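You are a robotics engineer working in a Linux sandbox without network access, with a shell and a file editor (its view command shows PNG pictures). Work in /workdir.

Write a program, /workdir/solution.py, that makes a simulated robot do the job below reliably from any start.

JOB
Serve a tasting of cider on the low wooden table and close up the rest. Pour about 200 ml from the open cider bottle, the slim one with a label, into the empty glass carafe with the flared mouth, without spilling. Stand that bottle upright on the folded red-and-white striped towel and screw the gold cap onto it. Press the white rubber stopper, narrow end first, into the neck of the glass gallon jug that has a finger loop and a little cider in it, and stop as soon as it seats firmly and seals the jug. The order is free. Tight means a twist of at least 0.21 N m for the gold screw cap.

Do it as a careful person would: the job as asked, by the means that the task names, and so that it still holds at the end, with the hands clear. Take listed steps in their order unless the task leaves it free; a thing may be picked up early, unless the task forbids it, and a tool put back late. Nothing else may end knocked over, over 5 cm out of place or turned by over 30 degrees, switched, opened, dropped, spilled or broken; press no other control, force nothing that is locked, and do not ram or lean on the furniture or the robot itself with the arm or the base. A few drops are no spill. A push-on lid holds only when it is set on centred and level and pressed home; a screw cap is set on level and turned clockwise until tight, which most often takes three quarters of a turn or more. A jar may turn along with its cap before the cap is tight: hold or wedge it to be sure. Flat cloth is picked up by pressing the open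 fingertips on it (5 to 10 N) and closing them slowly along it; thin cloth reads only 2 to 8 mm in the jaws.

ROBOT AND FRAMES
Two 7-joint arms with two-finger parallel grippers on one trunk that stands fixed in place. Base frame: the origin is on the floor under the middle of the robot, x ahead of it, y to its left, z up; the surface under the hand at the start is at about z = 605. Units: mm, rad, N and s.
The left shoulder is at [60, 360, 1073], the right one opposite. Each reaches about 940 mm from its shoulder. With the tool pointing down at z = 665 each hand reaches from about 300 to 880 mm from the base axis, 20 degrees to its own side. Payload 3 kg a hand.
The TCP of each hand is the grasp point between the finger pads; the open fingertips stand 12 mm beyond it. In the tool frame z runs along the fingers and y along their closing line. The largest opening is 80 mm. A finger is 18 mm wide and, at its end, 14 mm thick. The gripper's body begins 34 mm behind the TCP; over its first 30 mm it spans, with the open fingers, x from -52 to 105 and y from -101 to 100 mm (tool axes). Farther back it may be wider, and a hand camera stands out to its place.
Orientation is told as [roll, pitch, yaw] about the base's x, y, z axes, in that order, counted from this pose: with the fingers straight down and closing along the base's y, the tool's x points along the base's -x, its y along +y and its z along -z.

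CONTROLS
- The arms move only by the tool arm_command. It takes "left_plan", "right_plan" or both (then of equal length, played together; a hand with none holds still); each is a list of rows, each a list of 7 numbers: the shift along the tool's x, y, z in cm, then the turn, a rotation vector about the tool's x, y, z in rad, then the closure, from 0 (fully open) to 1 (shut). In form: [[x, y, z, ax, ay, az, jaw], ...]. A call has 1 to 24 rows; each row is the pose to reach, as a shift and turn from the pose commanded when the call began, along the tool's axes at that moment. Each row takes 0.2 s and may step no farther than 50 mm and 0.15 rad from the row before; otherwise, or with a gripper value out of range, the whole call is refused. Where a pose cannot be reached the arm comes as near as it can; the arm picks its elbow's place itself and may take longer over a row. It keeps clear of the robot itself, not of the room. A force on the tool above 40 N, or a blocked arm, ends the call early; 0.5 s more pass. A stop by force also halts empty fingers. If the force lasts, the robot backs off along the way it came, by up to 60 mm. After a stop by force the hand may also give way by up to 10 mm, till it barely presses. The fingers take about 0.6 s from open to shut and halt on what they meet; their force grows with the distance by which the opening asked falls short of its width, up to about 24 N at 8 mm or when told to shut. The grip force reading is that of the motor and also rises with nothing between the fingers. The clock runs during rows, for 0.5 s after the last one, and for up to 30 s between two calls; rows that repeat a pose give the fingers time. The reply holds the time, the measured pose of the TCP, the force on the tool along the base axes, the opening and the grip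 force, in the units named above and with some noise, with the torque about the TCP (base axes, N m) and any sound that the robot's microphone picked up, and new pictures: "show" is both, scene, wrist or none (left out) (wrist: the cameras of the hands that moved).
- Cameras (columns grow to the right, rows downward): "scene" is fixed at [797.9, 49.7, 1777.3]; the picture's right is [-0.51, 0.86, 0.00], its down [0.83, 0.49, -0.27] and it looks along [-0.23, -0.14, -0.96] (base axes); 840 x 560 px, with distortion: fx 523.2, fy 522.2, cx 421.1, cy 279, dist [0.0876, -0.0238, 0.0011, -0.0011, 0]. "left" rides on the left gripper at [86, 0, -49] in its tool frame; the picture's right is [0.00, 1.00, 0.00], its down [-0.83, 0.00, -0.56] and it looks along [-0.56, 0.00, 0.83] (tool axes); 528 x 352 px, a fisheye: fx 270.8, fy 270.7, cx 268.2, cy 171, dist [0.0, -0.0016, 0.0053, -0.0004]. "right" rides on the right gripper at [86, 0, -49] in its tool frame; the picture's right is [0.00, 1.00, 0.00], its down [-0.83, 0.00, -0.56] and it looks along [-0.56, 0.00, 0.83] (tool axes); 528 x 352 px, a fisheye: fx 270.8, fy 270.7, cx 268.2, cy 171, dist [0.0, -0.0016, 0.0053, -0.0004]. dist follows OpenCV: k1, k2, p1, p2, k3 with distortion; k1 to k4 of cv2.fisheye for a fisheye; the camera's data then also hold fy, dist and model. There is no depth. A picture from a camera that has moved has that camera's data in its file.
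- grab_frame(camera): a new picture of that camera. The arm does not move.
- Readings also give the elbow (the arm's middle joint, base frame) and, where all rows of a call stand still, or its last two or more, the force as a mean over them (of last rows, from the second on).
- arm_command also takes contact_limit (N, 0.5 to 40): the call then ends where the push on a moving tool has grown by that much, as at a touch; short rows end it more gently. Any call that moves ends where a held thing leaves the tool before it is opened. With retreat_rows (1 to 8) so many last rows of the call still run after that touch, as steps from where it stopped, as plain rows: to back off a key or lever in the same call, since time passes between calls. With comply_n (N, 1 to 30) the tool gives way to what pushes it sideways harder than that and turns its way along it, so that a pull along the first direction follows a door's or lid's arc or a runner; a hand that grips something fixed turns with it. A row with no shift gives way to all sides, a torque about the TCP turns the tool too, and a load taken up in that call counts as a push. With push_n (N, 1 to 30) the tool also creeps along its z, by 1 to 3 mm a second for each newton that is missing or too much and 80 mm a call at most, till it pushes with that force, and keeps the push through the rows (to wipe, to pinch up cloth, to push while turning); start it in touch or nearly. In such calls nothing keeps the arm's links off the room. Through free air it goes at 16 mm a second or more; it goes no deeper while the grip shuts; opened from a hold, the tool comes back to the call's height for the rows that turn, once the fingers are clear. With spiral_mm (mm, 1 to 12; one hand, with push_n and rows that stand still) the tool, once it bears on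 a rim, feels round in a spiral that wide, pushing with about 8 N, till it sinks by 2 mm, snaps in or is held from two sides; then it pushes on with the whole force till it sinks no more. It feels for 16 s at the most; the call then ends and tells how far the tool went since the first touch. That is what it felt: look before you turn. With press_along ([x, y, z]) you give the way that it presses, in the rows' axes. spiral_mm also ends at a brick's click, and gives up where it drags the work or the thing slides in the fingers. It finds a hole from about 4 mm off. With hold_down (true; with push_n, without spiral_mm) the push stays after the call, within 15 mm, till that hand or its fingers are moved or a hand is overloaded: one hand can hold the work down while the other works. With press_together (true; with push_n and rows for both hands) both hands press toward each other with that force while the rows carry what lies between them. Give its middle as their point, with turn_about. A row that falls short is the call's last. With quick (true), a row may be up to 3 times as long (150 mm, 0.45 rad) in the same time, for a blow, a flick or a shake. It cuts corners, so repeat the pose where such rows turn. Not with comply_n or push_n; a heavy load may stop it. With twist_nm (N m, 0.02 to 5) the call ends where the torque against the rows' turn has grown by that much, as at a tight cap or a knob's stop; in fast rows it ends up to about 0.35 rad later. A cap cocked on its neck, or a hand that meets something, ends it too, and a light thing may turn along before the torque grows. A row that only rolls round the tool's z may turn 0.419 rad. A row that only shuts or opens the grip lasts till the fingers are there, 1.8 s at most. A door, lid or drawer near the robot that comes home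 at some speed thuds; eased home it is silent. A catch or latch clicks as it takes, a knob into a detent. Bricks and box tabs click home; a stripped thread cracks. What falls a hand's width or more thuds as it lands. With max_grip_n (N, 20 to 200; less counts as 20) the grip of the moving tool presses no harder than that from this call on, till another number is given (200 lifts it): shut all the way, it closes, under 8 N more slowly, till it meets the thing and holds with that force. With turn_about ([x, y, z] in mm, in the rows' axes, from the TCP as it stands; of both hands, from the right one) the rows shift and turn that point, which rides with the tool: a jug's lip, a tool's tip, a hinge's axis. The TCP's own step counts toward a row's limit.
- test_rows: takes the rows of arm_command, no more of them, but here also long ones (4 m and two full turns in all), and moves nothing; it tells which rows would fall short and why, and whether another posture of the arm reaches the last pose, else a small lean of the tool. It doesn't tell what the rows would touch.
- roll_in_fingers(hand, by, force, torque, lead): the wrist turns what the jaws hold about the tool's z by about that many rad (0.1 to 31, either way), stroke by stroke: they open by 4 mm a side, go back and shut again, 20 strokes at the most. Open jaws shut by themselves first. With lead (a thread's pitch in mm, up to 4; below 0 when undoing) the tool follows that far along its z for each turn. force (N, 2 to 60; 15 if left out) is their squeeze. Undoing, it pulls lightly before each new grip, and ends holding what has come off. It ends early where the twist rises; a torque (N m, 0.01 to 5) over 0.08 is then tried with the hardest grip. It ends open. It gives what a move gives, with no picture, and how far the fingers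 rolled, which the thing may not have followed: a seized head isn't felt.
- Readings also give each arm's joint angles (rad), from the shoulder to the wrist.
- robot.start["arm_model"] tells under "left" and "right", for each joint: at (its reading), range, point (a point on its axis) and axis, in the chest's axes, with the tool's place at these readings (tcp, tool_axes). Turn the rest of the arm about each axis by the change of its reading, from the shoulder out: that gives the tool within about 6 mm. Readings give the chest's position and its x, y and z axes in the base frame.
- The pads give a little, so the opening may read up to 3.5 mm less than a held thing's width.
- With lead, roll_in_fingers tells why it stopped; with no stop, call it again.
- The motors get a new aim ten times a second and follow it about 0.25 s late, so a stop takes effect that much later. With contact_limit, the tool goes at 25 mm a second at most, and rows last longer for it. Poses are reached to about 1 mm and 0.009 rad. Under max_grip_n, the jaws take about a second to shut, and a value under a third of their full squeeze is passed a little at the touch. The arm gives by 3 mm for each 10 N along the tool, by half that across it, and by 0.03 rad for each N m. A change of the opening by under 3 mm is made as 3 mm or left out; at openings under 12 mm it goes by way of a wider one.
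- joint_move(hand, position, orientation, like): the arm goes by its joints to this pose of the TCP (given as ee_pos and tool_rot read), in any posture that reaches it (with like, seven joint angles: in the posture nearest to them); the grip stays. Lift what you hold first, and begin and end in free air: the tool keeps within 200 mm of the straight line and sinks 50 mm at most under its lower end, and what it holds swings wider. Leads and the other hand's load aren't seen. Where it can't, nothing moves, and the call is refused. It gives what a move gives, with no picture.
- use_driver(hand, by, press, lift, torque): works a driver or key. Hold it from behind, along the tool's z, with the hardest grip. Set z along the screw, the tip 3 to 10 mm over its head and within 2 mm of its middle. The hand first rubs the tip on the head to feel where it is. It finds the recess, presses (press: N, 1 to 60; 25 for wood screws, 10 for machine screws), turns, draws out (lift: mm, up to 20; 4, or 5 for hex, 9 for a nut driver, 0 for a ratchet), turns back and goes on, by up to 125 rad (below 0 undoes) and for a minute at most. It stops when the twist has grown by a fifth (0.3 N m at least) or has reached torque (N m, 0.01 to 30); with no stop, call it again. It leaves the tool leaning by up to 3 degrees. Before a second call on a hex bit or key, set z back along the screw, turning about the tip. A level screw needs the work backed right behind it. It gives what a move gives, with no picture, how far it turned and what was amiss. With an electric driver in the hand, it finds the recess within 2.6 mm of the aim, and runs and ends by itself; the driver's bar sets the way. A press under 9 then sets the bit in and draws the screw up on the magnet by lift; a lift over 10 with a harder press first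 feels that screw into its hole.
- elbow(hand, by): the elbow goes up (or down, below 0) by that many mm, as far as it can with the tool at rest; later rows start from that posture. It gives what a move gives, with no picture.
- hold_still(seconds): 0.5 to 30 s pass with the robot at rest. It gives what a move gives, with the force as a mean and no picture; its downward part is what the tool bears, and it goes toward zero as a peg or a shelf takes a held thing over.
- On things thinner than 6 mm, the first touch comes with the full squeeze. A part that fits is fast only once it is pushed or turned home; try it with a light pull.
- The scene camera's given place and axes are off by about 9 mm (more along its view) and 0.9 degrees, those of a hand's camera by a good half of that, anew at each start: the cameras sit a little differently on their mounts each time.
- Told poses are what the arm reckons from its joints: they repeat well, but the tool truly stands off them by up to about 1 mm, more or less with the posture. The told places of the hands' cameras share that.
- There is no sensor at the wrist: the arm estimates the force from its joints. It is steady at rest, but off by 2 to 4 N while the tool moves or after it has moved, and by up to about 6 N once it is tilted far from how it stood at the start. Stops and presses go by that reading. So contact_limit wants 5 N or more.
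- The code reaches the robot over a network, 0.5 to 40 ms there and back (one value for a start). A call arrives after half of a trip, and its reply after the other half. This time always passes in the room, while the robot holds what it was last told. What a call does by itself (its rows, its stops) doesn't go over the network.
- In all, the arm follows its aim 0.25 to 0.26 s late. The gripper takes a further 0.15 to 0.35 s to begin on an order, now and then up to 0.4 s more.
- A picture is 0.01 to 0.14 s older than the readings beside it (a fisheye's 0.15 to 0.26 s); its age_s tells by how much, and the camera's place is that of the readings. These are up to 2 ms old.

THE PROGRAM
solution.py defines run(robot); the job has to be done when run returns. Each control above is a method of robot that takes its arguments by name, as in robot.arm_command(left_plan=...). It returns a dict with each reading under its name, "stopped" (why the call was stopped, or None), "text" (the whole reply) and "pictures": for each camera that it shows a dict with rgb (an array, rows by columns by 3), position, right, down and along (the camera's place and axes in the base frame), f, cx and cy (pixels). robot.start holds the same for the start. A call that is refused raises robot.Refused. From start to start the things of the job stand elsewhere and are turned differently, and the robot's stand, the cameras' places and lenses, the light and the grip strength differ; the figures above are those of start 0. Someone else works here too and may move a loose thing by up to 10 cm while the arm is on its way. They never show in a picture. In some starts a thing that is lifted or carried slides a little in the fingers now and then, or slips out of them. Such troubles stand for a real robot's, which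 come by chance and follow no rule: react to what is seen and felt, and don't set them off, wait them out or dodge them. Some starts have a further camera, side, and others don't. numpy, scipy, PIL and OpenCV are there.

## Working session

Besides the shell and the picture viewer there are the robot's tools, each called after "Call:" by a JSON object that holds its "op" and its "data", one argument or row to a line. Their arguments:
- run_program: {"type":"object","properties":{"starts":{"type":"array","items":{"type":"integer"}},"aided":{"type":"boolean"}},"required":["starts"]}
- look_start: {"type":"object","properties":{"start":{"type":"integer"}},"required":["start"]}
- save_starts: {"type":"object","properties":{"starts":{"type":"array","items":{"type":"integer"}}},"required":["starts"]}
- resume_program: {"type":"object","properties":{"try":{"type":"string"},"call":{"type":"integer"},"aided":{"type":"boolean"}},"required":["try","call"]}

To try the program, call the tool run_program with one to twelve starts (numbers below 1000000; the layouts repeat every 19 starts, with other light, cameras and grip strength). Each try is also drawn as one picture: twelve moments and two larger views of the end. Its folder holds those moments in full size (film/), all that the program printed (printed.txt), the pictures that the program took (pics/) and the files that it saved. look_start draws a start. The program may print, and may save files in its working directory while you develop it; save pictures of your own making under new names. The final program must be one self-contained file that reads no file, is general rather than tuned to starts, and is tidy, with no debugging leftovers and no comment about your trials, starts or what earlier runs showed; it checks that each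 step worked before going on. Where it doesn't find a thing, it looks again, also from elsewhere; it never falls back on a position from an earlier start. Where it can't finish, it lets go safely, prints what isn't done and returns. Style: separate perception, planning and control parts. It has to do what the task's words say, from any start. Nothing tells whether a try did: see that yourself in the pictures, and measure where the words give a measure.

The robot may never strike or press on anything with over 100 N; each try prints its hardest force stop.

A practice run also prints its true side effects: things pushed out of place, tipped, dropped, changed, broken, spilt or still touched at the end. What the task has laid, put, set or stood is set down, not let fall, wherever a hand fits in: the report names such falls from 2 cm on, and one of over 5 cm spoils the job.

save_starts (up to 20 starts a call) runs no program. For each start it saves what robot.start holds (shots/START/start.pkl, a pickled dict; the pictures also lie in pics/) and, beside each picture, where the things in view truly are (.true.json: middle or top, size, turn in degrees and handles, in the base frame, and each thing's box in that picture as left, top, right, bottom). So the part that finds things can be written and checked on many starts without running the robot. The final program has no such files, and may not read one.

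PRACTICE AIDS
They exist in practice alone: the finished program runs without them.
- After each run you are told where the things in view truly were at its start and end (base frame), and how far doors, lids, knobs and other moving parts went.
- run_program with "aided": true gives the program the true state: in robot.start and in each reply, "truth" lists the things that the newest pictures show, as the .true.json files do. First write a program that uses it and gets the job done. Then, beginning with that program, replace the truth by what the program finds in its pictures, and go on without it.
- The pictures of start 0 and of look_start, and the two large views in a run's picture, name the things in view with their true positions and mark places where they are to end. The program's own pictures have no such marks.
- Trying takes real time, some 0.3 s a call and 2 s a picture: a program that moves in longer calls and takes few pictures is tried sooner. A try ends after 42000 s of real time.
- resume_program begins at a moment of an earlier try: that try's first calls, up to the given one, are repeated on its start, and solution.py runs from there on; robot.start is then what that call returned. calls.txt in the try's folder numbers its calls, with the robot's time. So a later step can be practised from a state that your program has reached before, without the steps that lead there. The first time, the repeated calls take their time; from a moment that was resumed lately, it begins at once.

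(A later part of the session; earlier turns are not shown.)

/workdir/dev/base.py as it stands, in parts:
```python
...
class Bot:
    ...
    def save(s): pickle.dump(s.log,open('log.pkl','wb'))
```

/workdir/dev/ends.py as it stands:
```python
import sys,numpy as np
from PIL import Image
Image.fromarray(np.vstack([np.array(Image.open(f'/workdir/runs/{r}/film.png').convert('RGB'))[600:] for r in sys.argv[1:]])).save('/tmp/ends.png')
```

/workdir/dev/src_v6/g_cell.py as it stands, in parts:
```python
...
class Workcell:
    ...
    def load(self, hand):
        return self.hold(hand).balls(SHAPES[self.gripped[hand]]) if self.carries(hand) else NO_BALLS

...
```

View /tmp/ends.png

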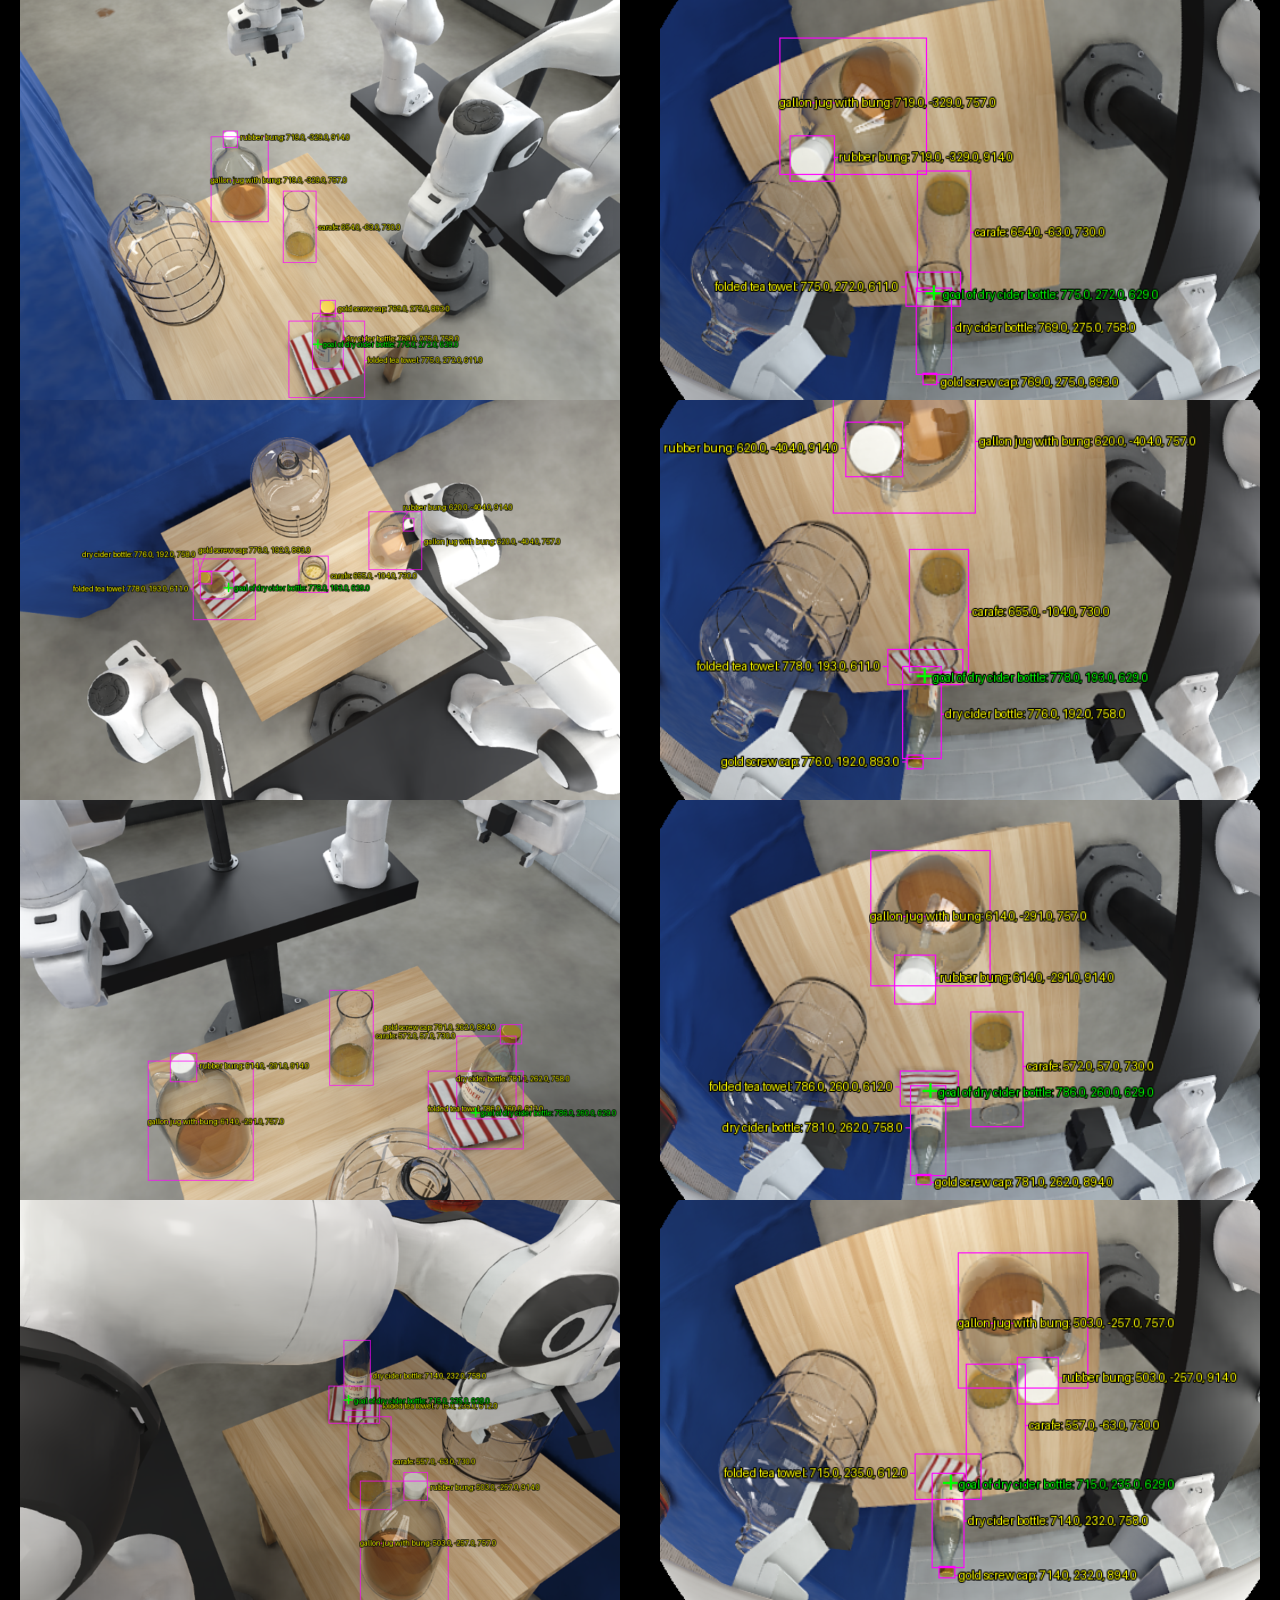

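View /tmp/m.png

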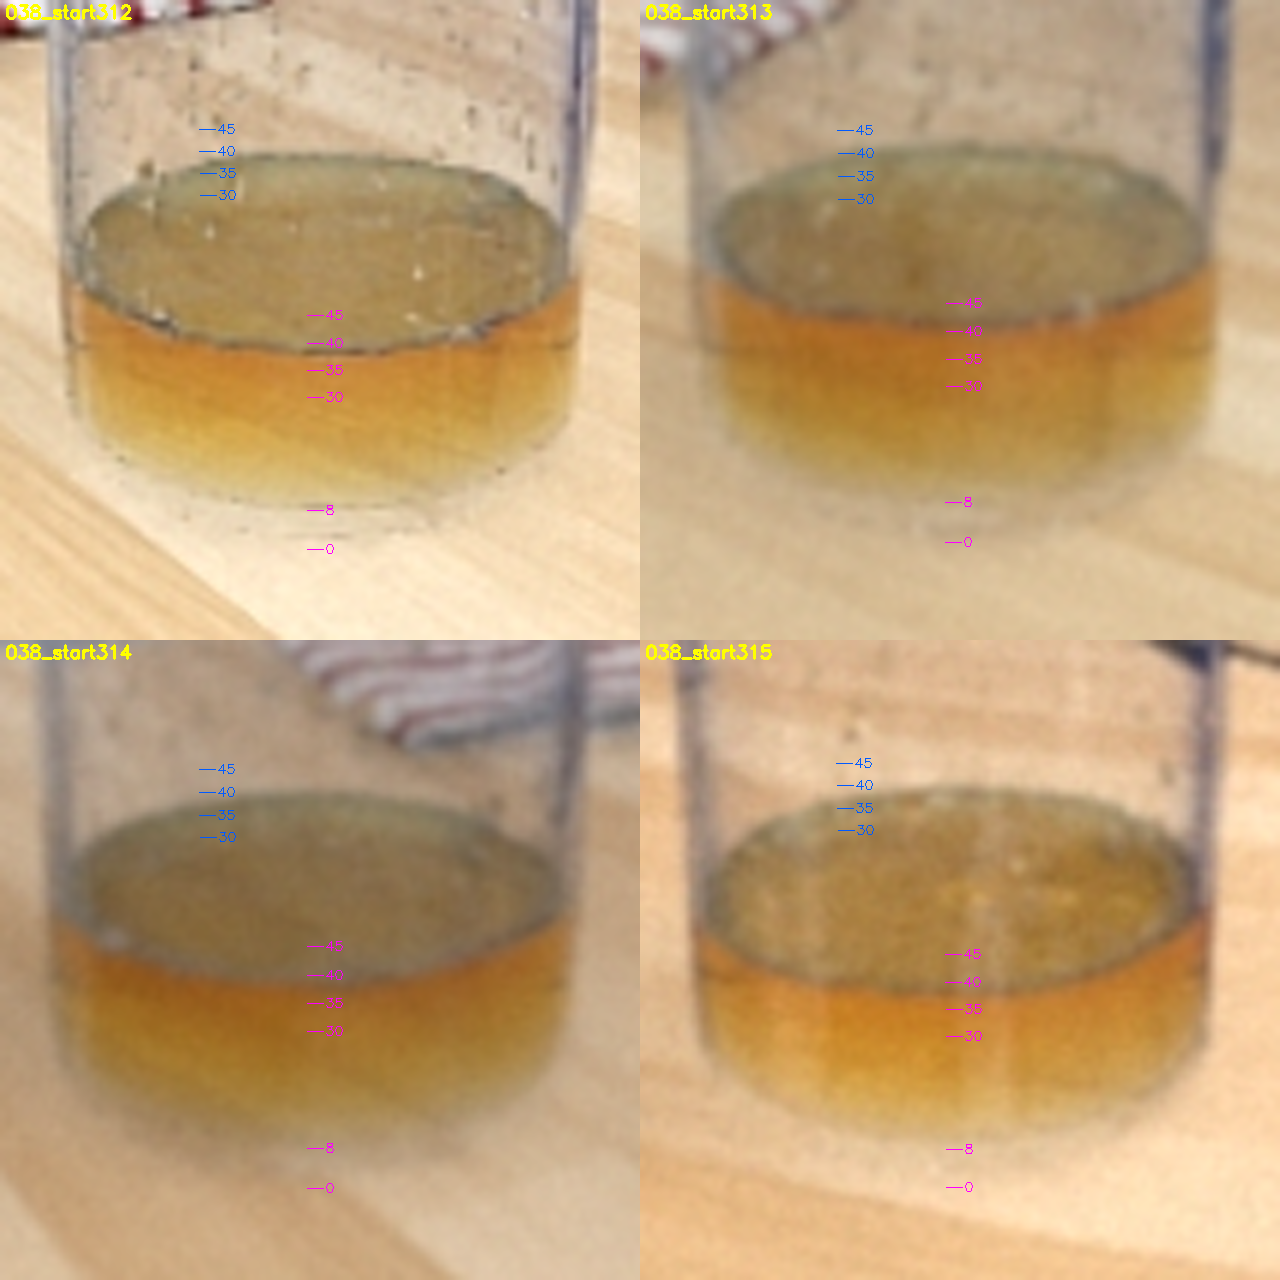

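```bash
cd /workdir; cmp solution.py dev/solution_v6.py && echo same; ls runs/038_start312/film; python3 - <<'EOF'
from PIL import Image
import numpy as np,glob
fs=sorted(glob.glob('/workdir/runs/038_start312/film/*'))
a=Image.open('/workdir/runs/038_start312/pics/000_scene.png').convert('RGB')
f=Image.open('/workdir/runs/038_start312/film.png').convert('RGB').crop((20,600,620,1000)).resize(a.size,Image.BICUBIC)
Image.fromarray(np.hstack([np.array(a),np.array(f)])).save('/tmp/m.png')
EOF
```

```text
same
00_0s.png
01_21s.png
02_71s.png
03_89s.png
04_105s.png
05_125s.png
06_159s.png
07_187s.png
08_222s.png
09_264s.png
10_326s.png
11_397s.png
```

View /tmp/m.png

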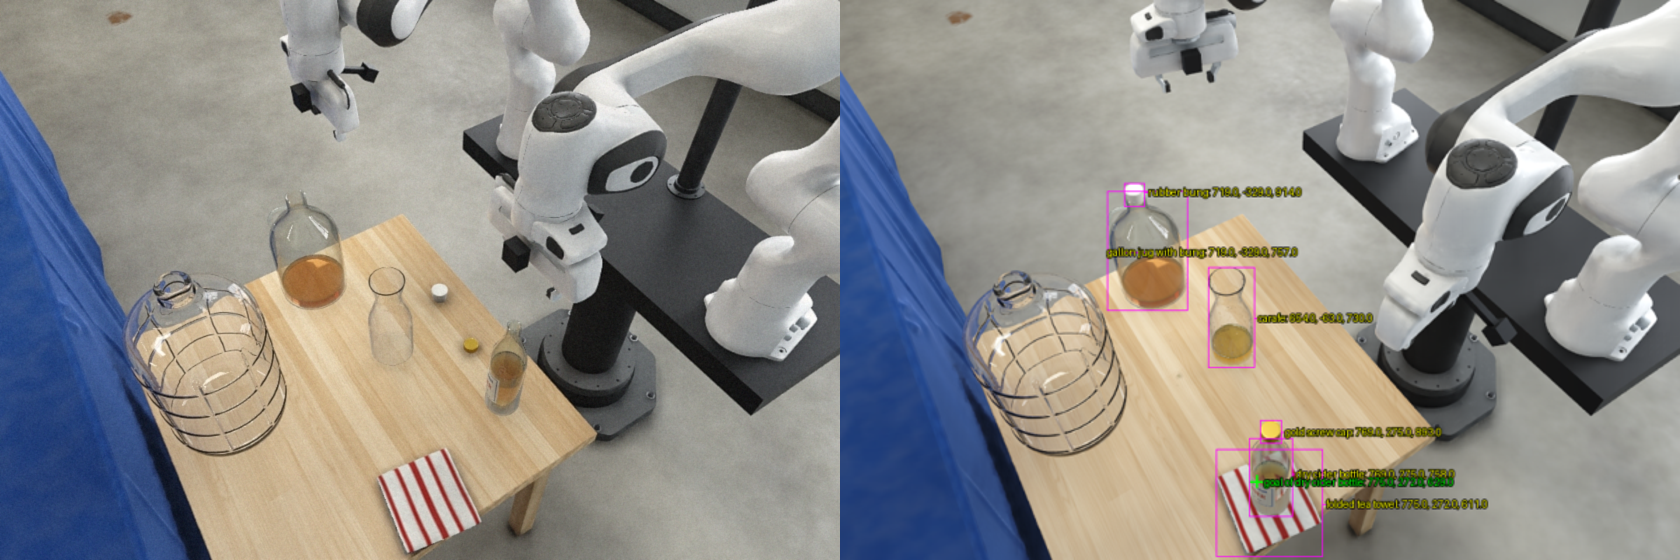

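```bash
cd /workdir && cmp solution.py dev/solution_v6.py && echo same && wc -l solution.py && ls runs | tail -8 && cat dev/wet.json
```

```text
same
2122 solution.py
037_start239
037_start240
037_start241
037_start310
038_start312
038_start313
038_start314
038_start315
{"032_start302": [512, 45], "032_start303": [627, 10], "034_start304": [627, -2], "034_start305": [734, -54], "034_start306": [718, 41], "034_start307": [637, -90], "035_start308": [654, -3], "035_start309": [669, 16], "035_start310": [564, -144], "035_start311": [544, 9], "038_start312": [654, -63], "038_start313": [655, -104], "038_start314": [572, 57], "038_start315": [557, -63]}
```

Call:
{"op": "run_program", "data": {
  "starts": [316,317,318,329]
}}

```text
start 316: the program ran to its end; ended at 376 s after 275 calls; force stops 0; side effects: none; picture: runs/039_start316/film.png
truly, at the start (base frame, mm): dry cider bottle middle [600.0, 53.0, 745.0], turned -27.0 degrees; carafe middle [726.0, -8.0, 730.0], turned 99.0 degrees; folded tea towel middle [765.0, 173.0, 613.0], turned -85.0 degrees; gallon jug with bung middle [666.0, -247.0, 757.0], turned 69.0 degrees
truly, at the end (base frame, mm): dry cider bottle middle [762.0, 175.0, 758.0], turned 5.0 degrees; carafe middle [726.0, -8.0, 730.0], turned 99.0 degrees; folded tea towel middle [765.0, 173.0, 612.0], turned -85.0 degrees; gallon jug with bung middle [666.0, -247.0, 757.0], turned 69.0 degrees; rubber bung middle [666.0, -247.0, 914.0], turned 50.0 degrees; gold screw cap middle [762.0, 175.0, 893.0], turned 140.0 degrees
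The carafe holds about 194 ml.

start 317: the program ran to its end; ended at 374 s after 272 calls; force stops 0; side effects: none; picture: runs/039_start317/film.png
truly, at the start (base frame, mm): dry cider bottle middle [419.0, 205.0, 745.0], turned 73.0 degrees; carafe middle [578.0, 87.0, 730.0], turned 25.0 degrees; folded tea towel middle [702.0, 287.0, 613.0], turned -39.0 degrees; gallon jug with bung middle [547.0, -111.0, 757.0], turned -20.0 degrees
truly, at the end (base frame, mm): dry cider bottle middle [702.0, 284.0, 758.0], turned 91.0 degrees; carafe middle [578.0, 87.0, 730.0], turned 25.0 degrees; folded tea towel middle [702.0, 287.0, 612.0], turned -39.0 degrees; gallon jug with bung middle [547.0, -111.0, 757.0], turned -20.0 degrees; gold screw cap middle [702.0, 284.0, 893.0], turned 146.0 degrees; rubber bung middle [547.0, -111.0, 914.0], turned 79.0 degrees
The carafe holds about 198 ml.

start 318: the program ran to its end; ended at 358 s after 265 calls; force stops 0; side effects: none; picture: runs/039_start318/film.png
truly, at the start (base frame, mm): dry cider bottle middle [429.0, 114.0, 745.0], turned -138.0 degrees; carafe middle [724.0, -47.0, 730.0], turned 137.0 degrees; folded tea towel middle [662.0, 164.0, 613.0], turned 176.0 degrees; gallon jug with bung middle [550.0, -264.0, 757.0], turned 84.0 degrees
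truly, at the end (base frame, mm): dry cider bottle middle [661.0, 166.0, 758.0], turned -109.0 degrees; carafe middle [724.0, -47.0, 730.0], turned 137.0 degrees; folded tea towel middle [662.0, 164.0, 611.0], turned 176.0 degrees; gallon jug with bung middle [550.0, -264.0, 757.0], turned 84.0 degrees; rubber bung middle [550.0, -264.0, 914.0], turned 81.0 degrees; gold screw cap middle [661.0, 166.0, 893.0], turned 134.0 degrees
The carafe holds about 201 ml.

start 329: the program ran to its end; ended at 364 s after 269 calls; force stops 0; side effects: none; picture: runs/039_start329/film.png
truly, at the start (base frame, mm): dry cider bottle middle [522.0, -32.0, 745.0], turned 92.0 degrees; carafe middle [564.0, -144.0, 730.0], turned -74.0 degrees; folded tea towel middle [595.0, 116.0, 613.0], turned 173.0 degrees; gallon jug with bung middle [549.0, -337.0, 757.0], turned -170.0 degrees
truly, at the end (base frame, mm): dry cider bottle middle [591.0, 118.0, 758.0], turned 94.0 degrees; carafe middle [564.0, -144.0, 730.0], turned -74.0 degrees; folded tea towel middle [597.0, 113.0, 611.0], turned 173.0 degrees; gallon jug with bung middle [549.0, -337.0, 757.0], turned -170.0 degrees; rubber bung middle [549.0, -337.0, 914.0], turned 63.0 degrees; gold screw cap middle [591.0, 118.0, 893.0], turned 167.0 degrees
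The carafe holds about 208 ml.
```

```bash
cd /workdir && python3 - <<'E'
import json
w=json.load(open('dev/wet.json'))
w.update({'039_start316':[726,-8],'039_start317':[578,87],'039_start318':[724,-47],'039_start329':[564,-144]})
json.dump(w,open('dev/wet.json','w'))
E
for r in 039_start316 039_start317 039_start318 039_start329; do echo == $r; cat runs/$r/printed.txt; done
cat dev/measure.py | head -60
python3 dev/ends.py 039_start316 039_start317 039_start318 039_start329; python3 dev/measure.py 039_start316 039_start317 039_start318 039_start329
```

```text
== 039_start316
The carafe holds about 194 ml.
== 039_start317
The carafe holds about 198 ml.
== 039_start318
The carafe holds about 201 ml.
== 039_start329
The carafe holds about 208 ml.
exec(open('/workdir/dev/wet.py').read())
def parts(walls, empty_walls):
    heights, (near, far) = WALL_HEIGHTS, walls - empty_walls
    exposure = np.median(near[:10], 0)
    amber, shade = (near - exposure) @ [1, 0, -1], -(far - exposure).mean(1)
    peak = np.argmax(amber - 0.008 * np.maximum(heights - CARAFE_FLOOR, 0))
    rising = (heights < heights[peak]) & (amber > 0.06) & (amber < 0.3)
    if amber[peak] < 0.3 or rising.sum() < 3: return None
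    floor = np.polyfit(amber[rising], heights[rising], 1)[1]
    level = steepest_drop(amber, heights[peak], heights[peak] + 14)
    return np.array([floor,heights[peak],level,steepest_drop(shade, level - 6, level + 6),amber[peak]])
out=[]
for run in sys.argv[1:]:
    d=dataset(run); c=d['found']; v0=View(d['empty'],*d['cal']); e=carafe_walls(v0,c); print(run,c-d['true'],np.linalg.norm(v0.eye[:2]-c)); T=[];V=[]
    for i,(p,t) in enumerate(zip(d['pics'],d['t'])):
        v=View(p,*d['cal']); w=carafe_walls(v,c); T.append(t); V.append(cider_in_carafe(w,e))
        if i>len(d['t'])-6: print(round(t,1),round(V[-1]),parts(w,e),np.round(trend(T[-7:],V[-7:]),1))
    print([round(x) for x in V if x>1])
    c=d['true']; m=v.project(at_height(c,TABLE_Z+22)); h=int(16500/np.linalg.norm(v.eye-at_height(c,630))); x0,y0=int(m[0]-h),int(m[1]-h); K=640/(2*h)
    im=cv2.resize(np.pad(v.picture['rgb'],((100,100),(100,100),(0,0)))[y0+100:y0+100+2*h,x0+100:x0+100+2*h],(640,640),interpolation=cv2.INTER_CUBIC)
    flip=v.axes[2,1]>0
    if flip: im=np.ascontiguousarray(im[::-1,::-1])
    b=np.arctan2(*(v.eye[:2]-c)[::-1])
    for a,hs,col in((0,(0,8,30,35,40,45),(255,0,255)),(np.pi+.5,(30,35,40,45),(0,90,255))):
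        for hh in hs:
            p=(v.project(at_height(c,TABLE_Z+hh)+46.4*heading(np.array(b+a)))-[x0,y0]+.5)*K
            if flip: p=640-p
            cv2.line(im,(int(p[0]-8),int(p[1])),(int(p[0]+8),int(p[1])),col,1); cv2.putText(im,str(hh),(int(p[0]+10),int(p[1]+4)),0,.45,col,1)
    out.append(label(im,run))
while len(out)%2: out.append(out[0]*0)
Image.fromarray(np.vstack([np.hstack(out[i:i+2]) for i in range(0,len(out),2)])).save('/tmp/m.png')
039_start316 [-1.5  -0.75] 390.7252437149974
218.6 162 [ 5.43 23.5  29.5  33.    0.88] [167.1  13.8]
219.4 169 [ 5.52 25.5  32.5  31.5   0.92] [173.3  12.2]
220.2 180 [ 5.46 27.   33.   35.    0.96] [180.9  11.3]
220.9 192 [ 5.49 25.5  36.5  34.5   0.92] [189.2  11. ]
224.1 194 [ 5.46 29.   35.5  36.5   0.98] [202.3   7. ]
[76, 83, 103, 115, 125, 141, 143, 164, 162, 169, 180, 192, 194]
039_start317 [-1.5 -1. ] 378.1004071478803
217.6 174 [ 5.57 26.   33.   33.    0.86] [168.8   9.9]
218.4 166 [ 5.58 26.   31.5  32.    0.87] [173.7   9.8]
219.2 184 [ 5.51 27.   34.   35.    0.88] [181.3   9.3]
220.1 195 [ 5.62 27.5  34.5  39.    0.89] [196.5  12.5]
222.9 199 [ 5.59 28.   36.   38.    0.89] [207.5   7.7]
[12, 43, 54, 90, 95, 102, 106, 126, 121, 149, 129, 134, 173, 174, 166, 184, 195, 199]
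039_start318 [-1.  1.] 378.1683652442855
211.9 166 [ 5.73 26.5  31.   29.    0.99] [163.5  10.6]
212.7 181 [ 5.76 27.5  33.5  29.5   1.03] [175.9  11.6]
213.6 182 [ 5.67 27.5  33.5  29.    1.02] [185.7  11.8]
214.4 191 [ 5.76 28.   35.   29.5   1.05] [193.4  11.4]
217.2 201 [ 5.76 28.   36.5  30.5   1.04] [208.   8.]
[11, 40, 63, 86, 101, 100, 117, 110, 124, 127, 136, 149, 152, 166, 181, 182, 191, 201]
039_start329 [-0.5 -0.5] 317.36803156255553
214.1 178 [ 5.05 26.5  32.   34.5   1.1 ] [172.    9.2]
214.9 176 [ 5.06 27.   32.5  33.    1.12] [176.7   8.1]
215.7 191 [ 4.94 26.5  33.   38.    1.1 ] [188.3  10. ]
216.6 202 [ 5.08 26.5  36.   37.5   1.1 ] [199.7  10.8]
219.4 208 [ 5.19 28.5  37.   39.5   1.14] [215.2   8.1]
[2, 38, 50, 52, 96, 95, 103, 111, 100, 124, 142, 140, 148, 157, 158, 178, 176, 191, 202, 208]
```

View /tmp/ends.png

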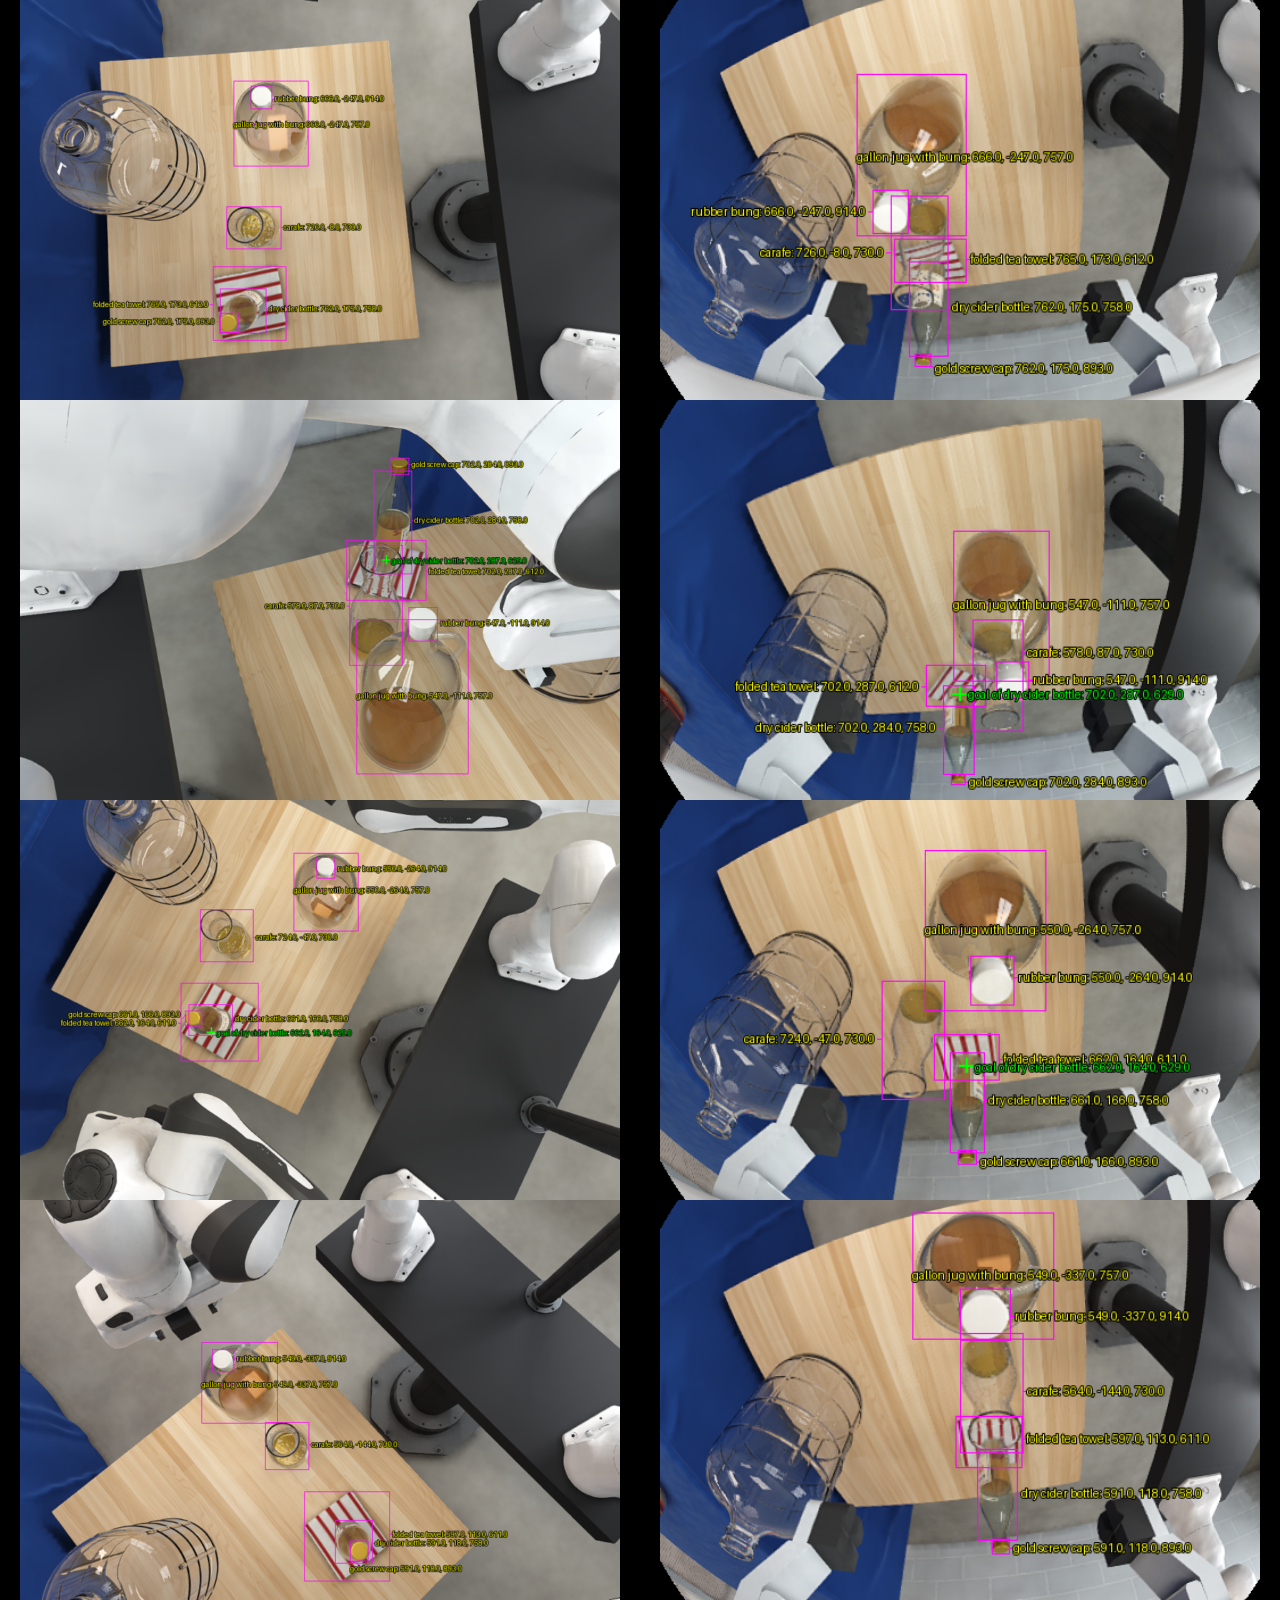

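View /tmp/m.png

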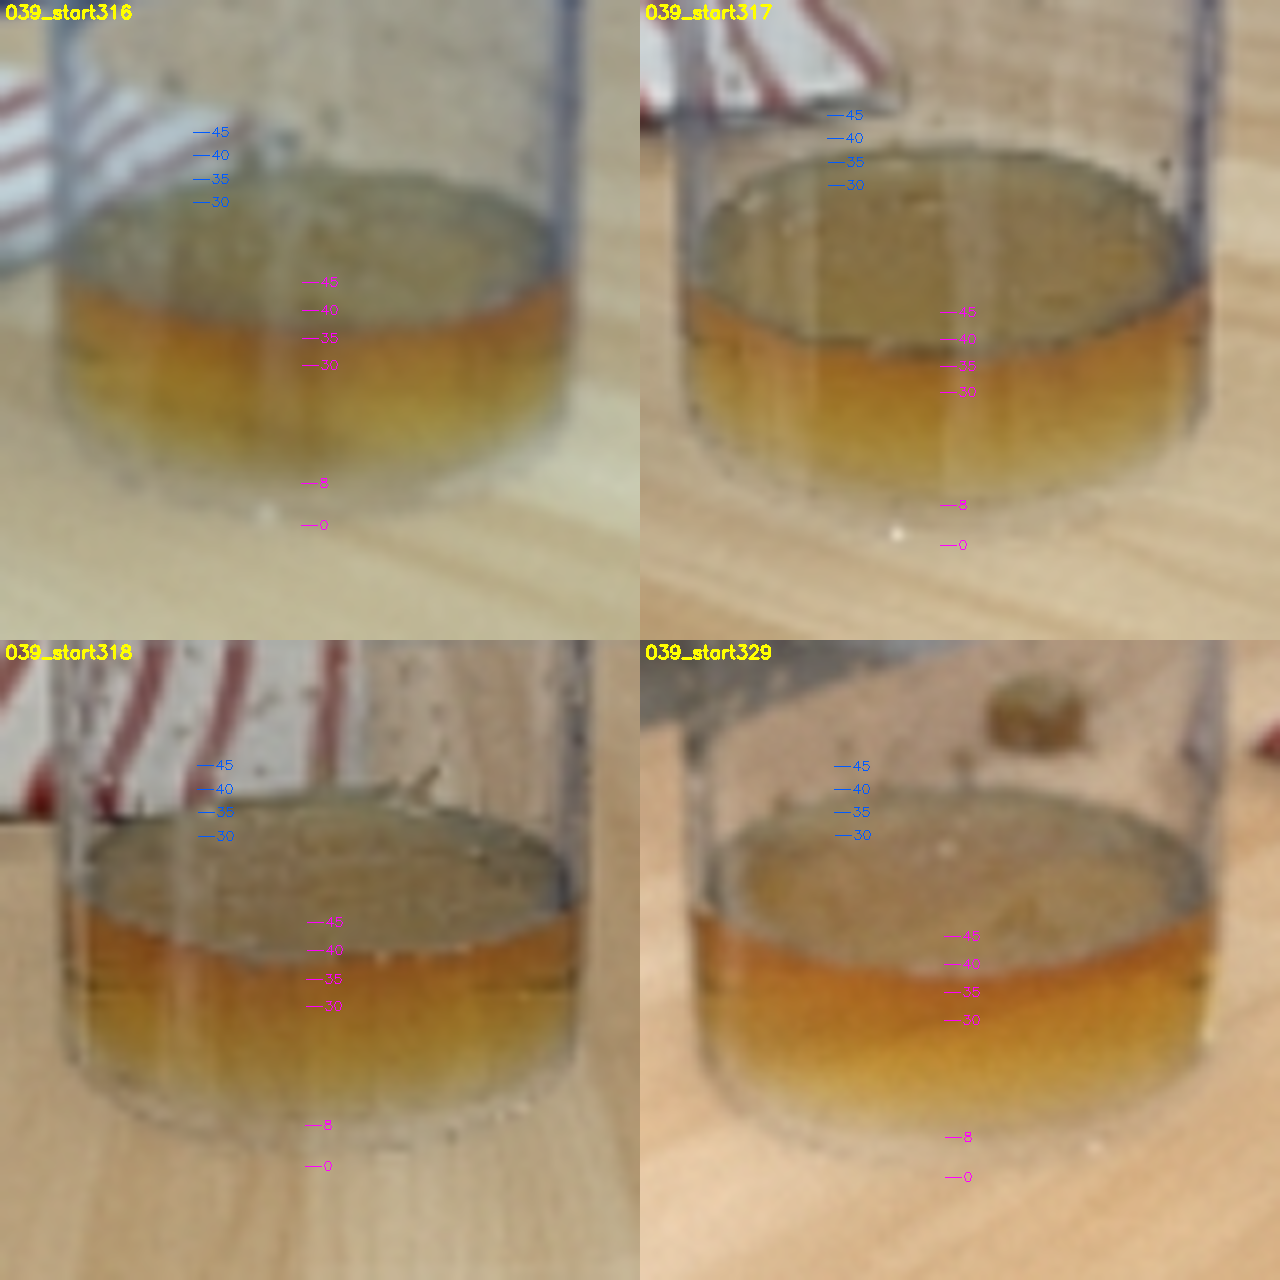

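Call:
{"op": "run_program", "data": {
  "starts": [319,320]
}}

```text
start 319: the program ran to its end; ended at 361 s after 275 calls; force stops 0; side effects: none; picture: runs/040_start319/film.png
truly, at the start (base frame, mm): dry cider bottle middle [583.0, 283.0, 745.0], turned -61.0 degrees; carafe middle [601.0, -10.0, 730.0], turned 4.0 degrees; folded tea towel middle [808.0, 172.0, 613.0], turned -35.0 degrees; gallon jug with bung middle [497.0, -324.0, 757.0], turned -104.0 degrees
truly, at the end (base frame, mm): dry cider bottle middle [805.0, 171.0, 759.0], turned -35.0 degrees; carafe middle [601.0, -10.0, 730.0], turned 4.0 degrees; folded tea towel middle [808.0, 172.0, 612.0], turned -35.0 degrees; gallon jug with bung middle [497.0, -324.0, 757.0], turned -104.0 degrees; rubber bung middle [497.0, -324.0, 914.0], turned 48.0 degrees; gold screw cap middle [805.0, 171.0, 894.0], turned 171.0 degrees
The carafe holds about 205 ml.

start 320: the program ran to its end; ended at 370 s after 272 calls; force stops 0; side effects: none; picture: runs/040_start320/film.png
truly, at the start (base frame, mm): dry cider bottle middle [573.0, 240.0, 745.0], turned 146.0 degrees; carafe middle [566.0, -33.0, 730.0], turned -166.0 degrees; folded tea towel middle [754.0, 259.0, 613.0], turned -105.0 degrees; gallon jug with bung middle [656.0, -215.0, 757.0], turned 163.0 degrees
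truly, at the end (base frame, mm): dry cider bottle middle [749.0, 259.0, 758.0], turned -164.0 degrees; carafe middle [566.0, -33.0, 730.0], turned -166.0 degrees; folded tea towel middle [754.0, 259.0, 611.0], turned -105.0 degrees; gallon jug with bung middle [656.0, -215.0, 757.0], turned 163.0 degrees; rubber bung middle [656.0, -215.0, 914.0], turned 60.0 degrees; gold screw cap middle [749.0, 259.0, 893.0], turned 74.0 degrees
The carafe holds about 199 ml.
```

```bash
cd /workdir && python3 - <<'E'
import json
w=json.load(open('dev/wet.json'))
w.update({'040_start319':[601,-10],'040_start320':[566,-33]})
json.dump(w,open('dev/wet.json','w'))
E
for r in 040_start319 040_start320; do echo == $r; cat runs/$r/printed.txt; done
python3 dev/ends.py 040_start319 040_start320; python3 dev/measure.py 040_start319 040_start320 | tail -16
cmp solution.py dev/solution_v6.py && echo same
grep -nE "open\(|truth|pickle|imwrite|\.save\(|start[0-9]|TODO|debug" solution.py
grep -n -iE "twist|TIGHT" solution.py | head -40; tail -60 runs/040_start320/calls.txt | cut -c1-220 | head -20
```

```text
== 040_start319
The carafe holds about 205 ml.
== 040_start320
The carafe holds about 199 ml.
040_start319 [-0.25 -1.5 ] 276.837730685151
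217.9 174 [ 6.25 28.5  32.5  35.5   1.04] [171.7  15.4]
218.7 180 [ 6.22 27.5  33.   37.    1.04] [181.  14.]
219.5 184 [ 6.24 30.   34.   37.    1.09] [188.2  12.8]
220.2 195 [ 6.19 30.   36.5  37.5   1.11] [197.3  13.2]
223.2 205 [ 6.31 32.5  37.5  40.    1.12] [212.4   8.2]
[9, 52, 73, 109, 93, 112, 131, 128, 150, 154, 174, 180, 184, 195, 205]
040_start320 [-0.25  0.75] 386.7515854797911
223.2 175 [ 5.94 26.   31.5  36.5   1.05] [169.1  11.1]
224.0 177 [ 5.97 26.5  33.   35.    1.07] [179.2  12. ]
224.9 180 [ 5.97 27.   34.5  34.    1.06] [185.6  10.9]
225.7 187 [ 5.86 28.   33.5  38.    1.09] [190.9   9.9]
228.6 199 [ 6.05 27.5  36.5  38.5   1.09] [203.6   6.7]
[3, 1, 36, 72, 73, 75, 81, 110, 98, 101, 100, 117, 118, 128, 134, 152, 154, 175, 177, 180, 187, 199]
same
1925:TIGHTENING = ((7.5, 0.3), (2.5, 0.27), (2.5, 0.24))       # (turn, twist) to try; each is over the 0.21 N m asked
2029:def screw_tight(cell):
2030:    """Turn the cap that rests on the mouth till it is tight; take it off again if it jams askew."""
2032:    for angle, twist in TIGHTENING:
2033:        stopped = rig.call("roll_in_fingers", hand="right", by=angle, force=20, torque=twist, lead=3)
2044:        raise Hopeless("the cap did not come tight")
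2055:    screw_tight(cell)
213 271.0 s grab_frame
214 272.2 s arm_command
215 273.0 s arm_command
216 273.7 s arm_command
217 274.4 s arm_command
218 276.8 s arm_command
219 278.7 s arm_command
220 280.5 s arm_command
221 280.5 s grab_frame
222 284.1 s arm_command
223 284.1 s grab_frame
224 286.2 s joint_move
225 287.7 s joint_move
226 289.2 s joint_move
227 290.1 s arm_command
228 291.1 s hold_still
229 291.1 s grab_frame
230 293.5 s arm_command
231 294.6 s hold_still
232 294.6 s grab_frame
```

View /tmp/ends.png

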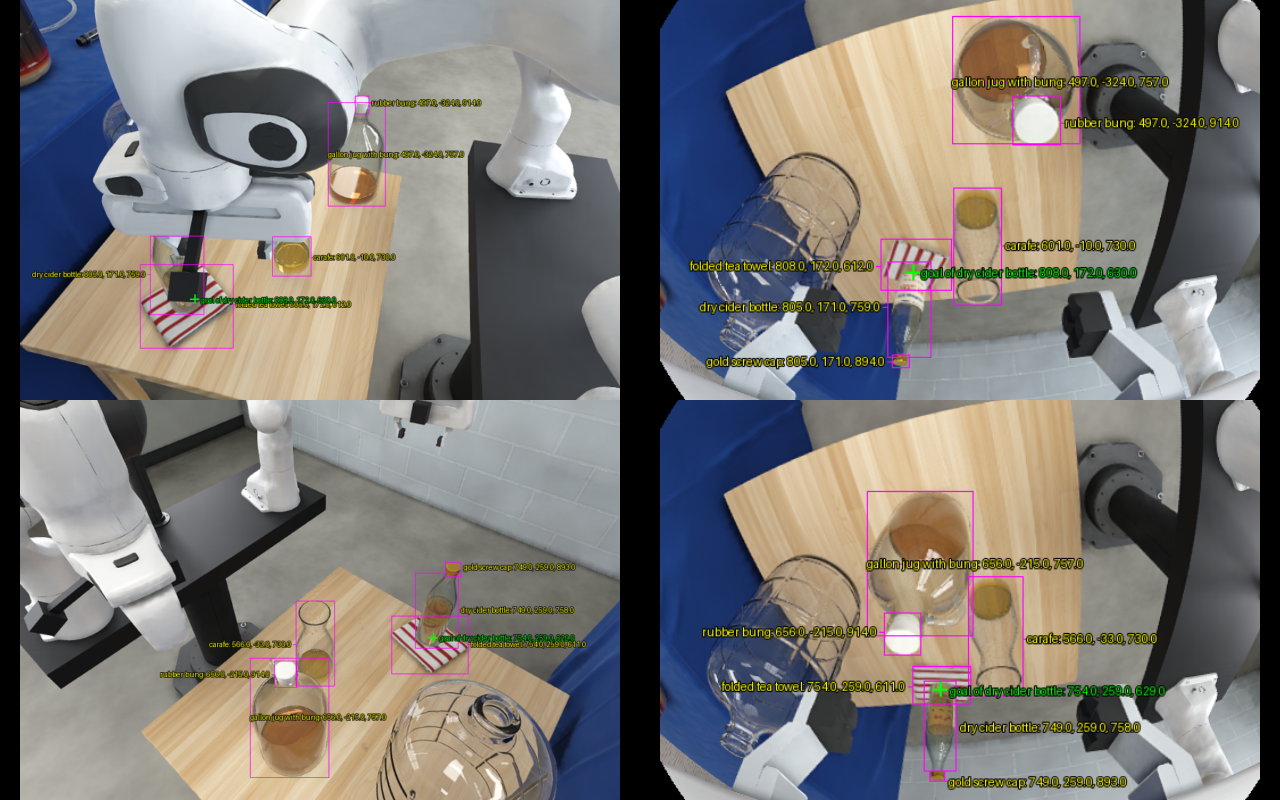

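View /tmp/m.png

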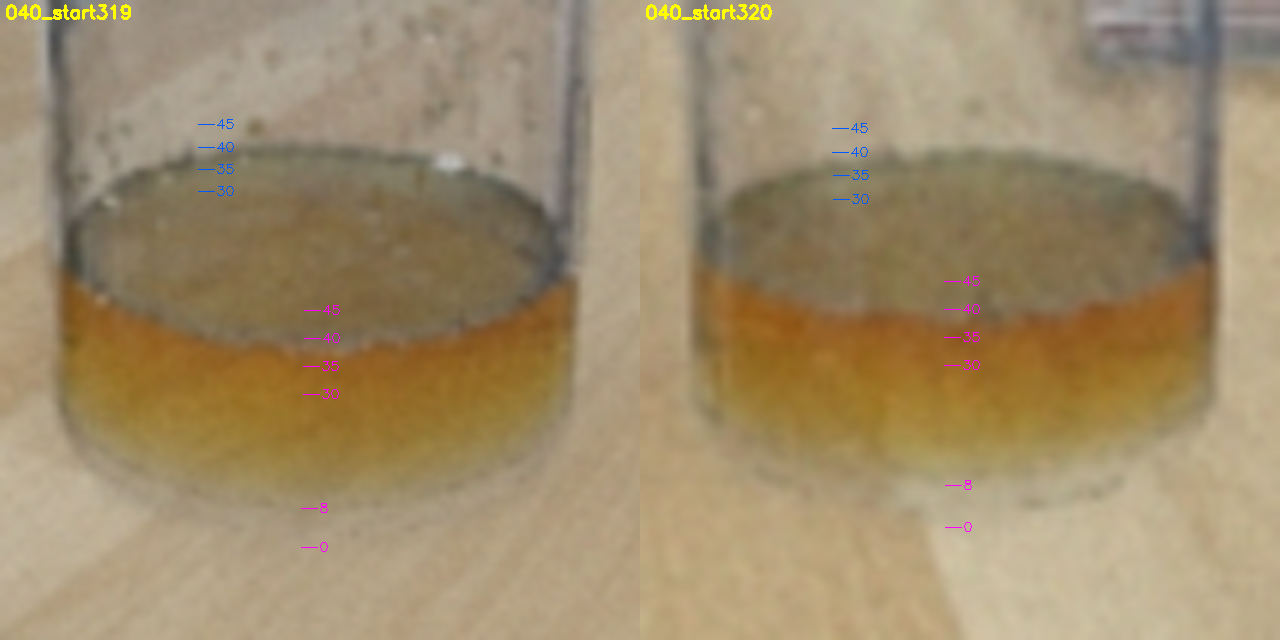

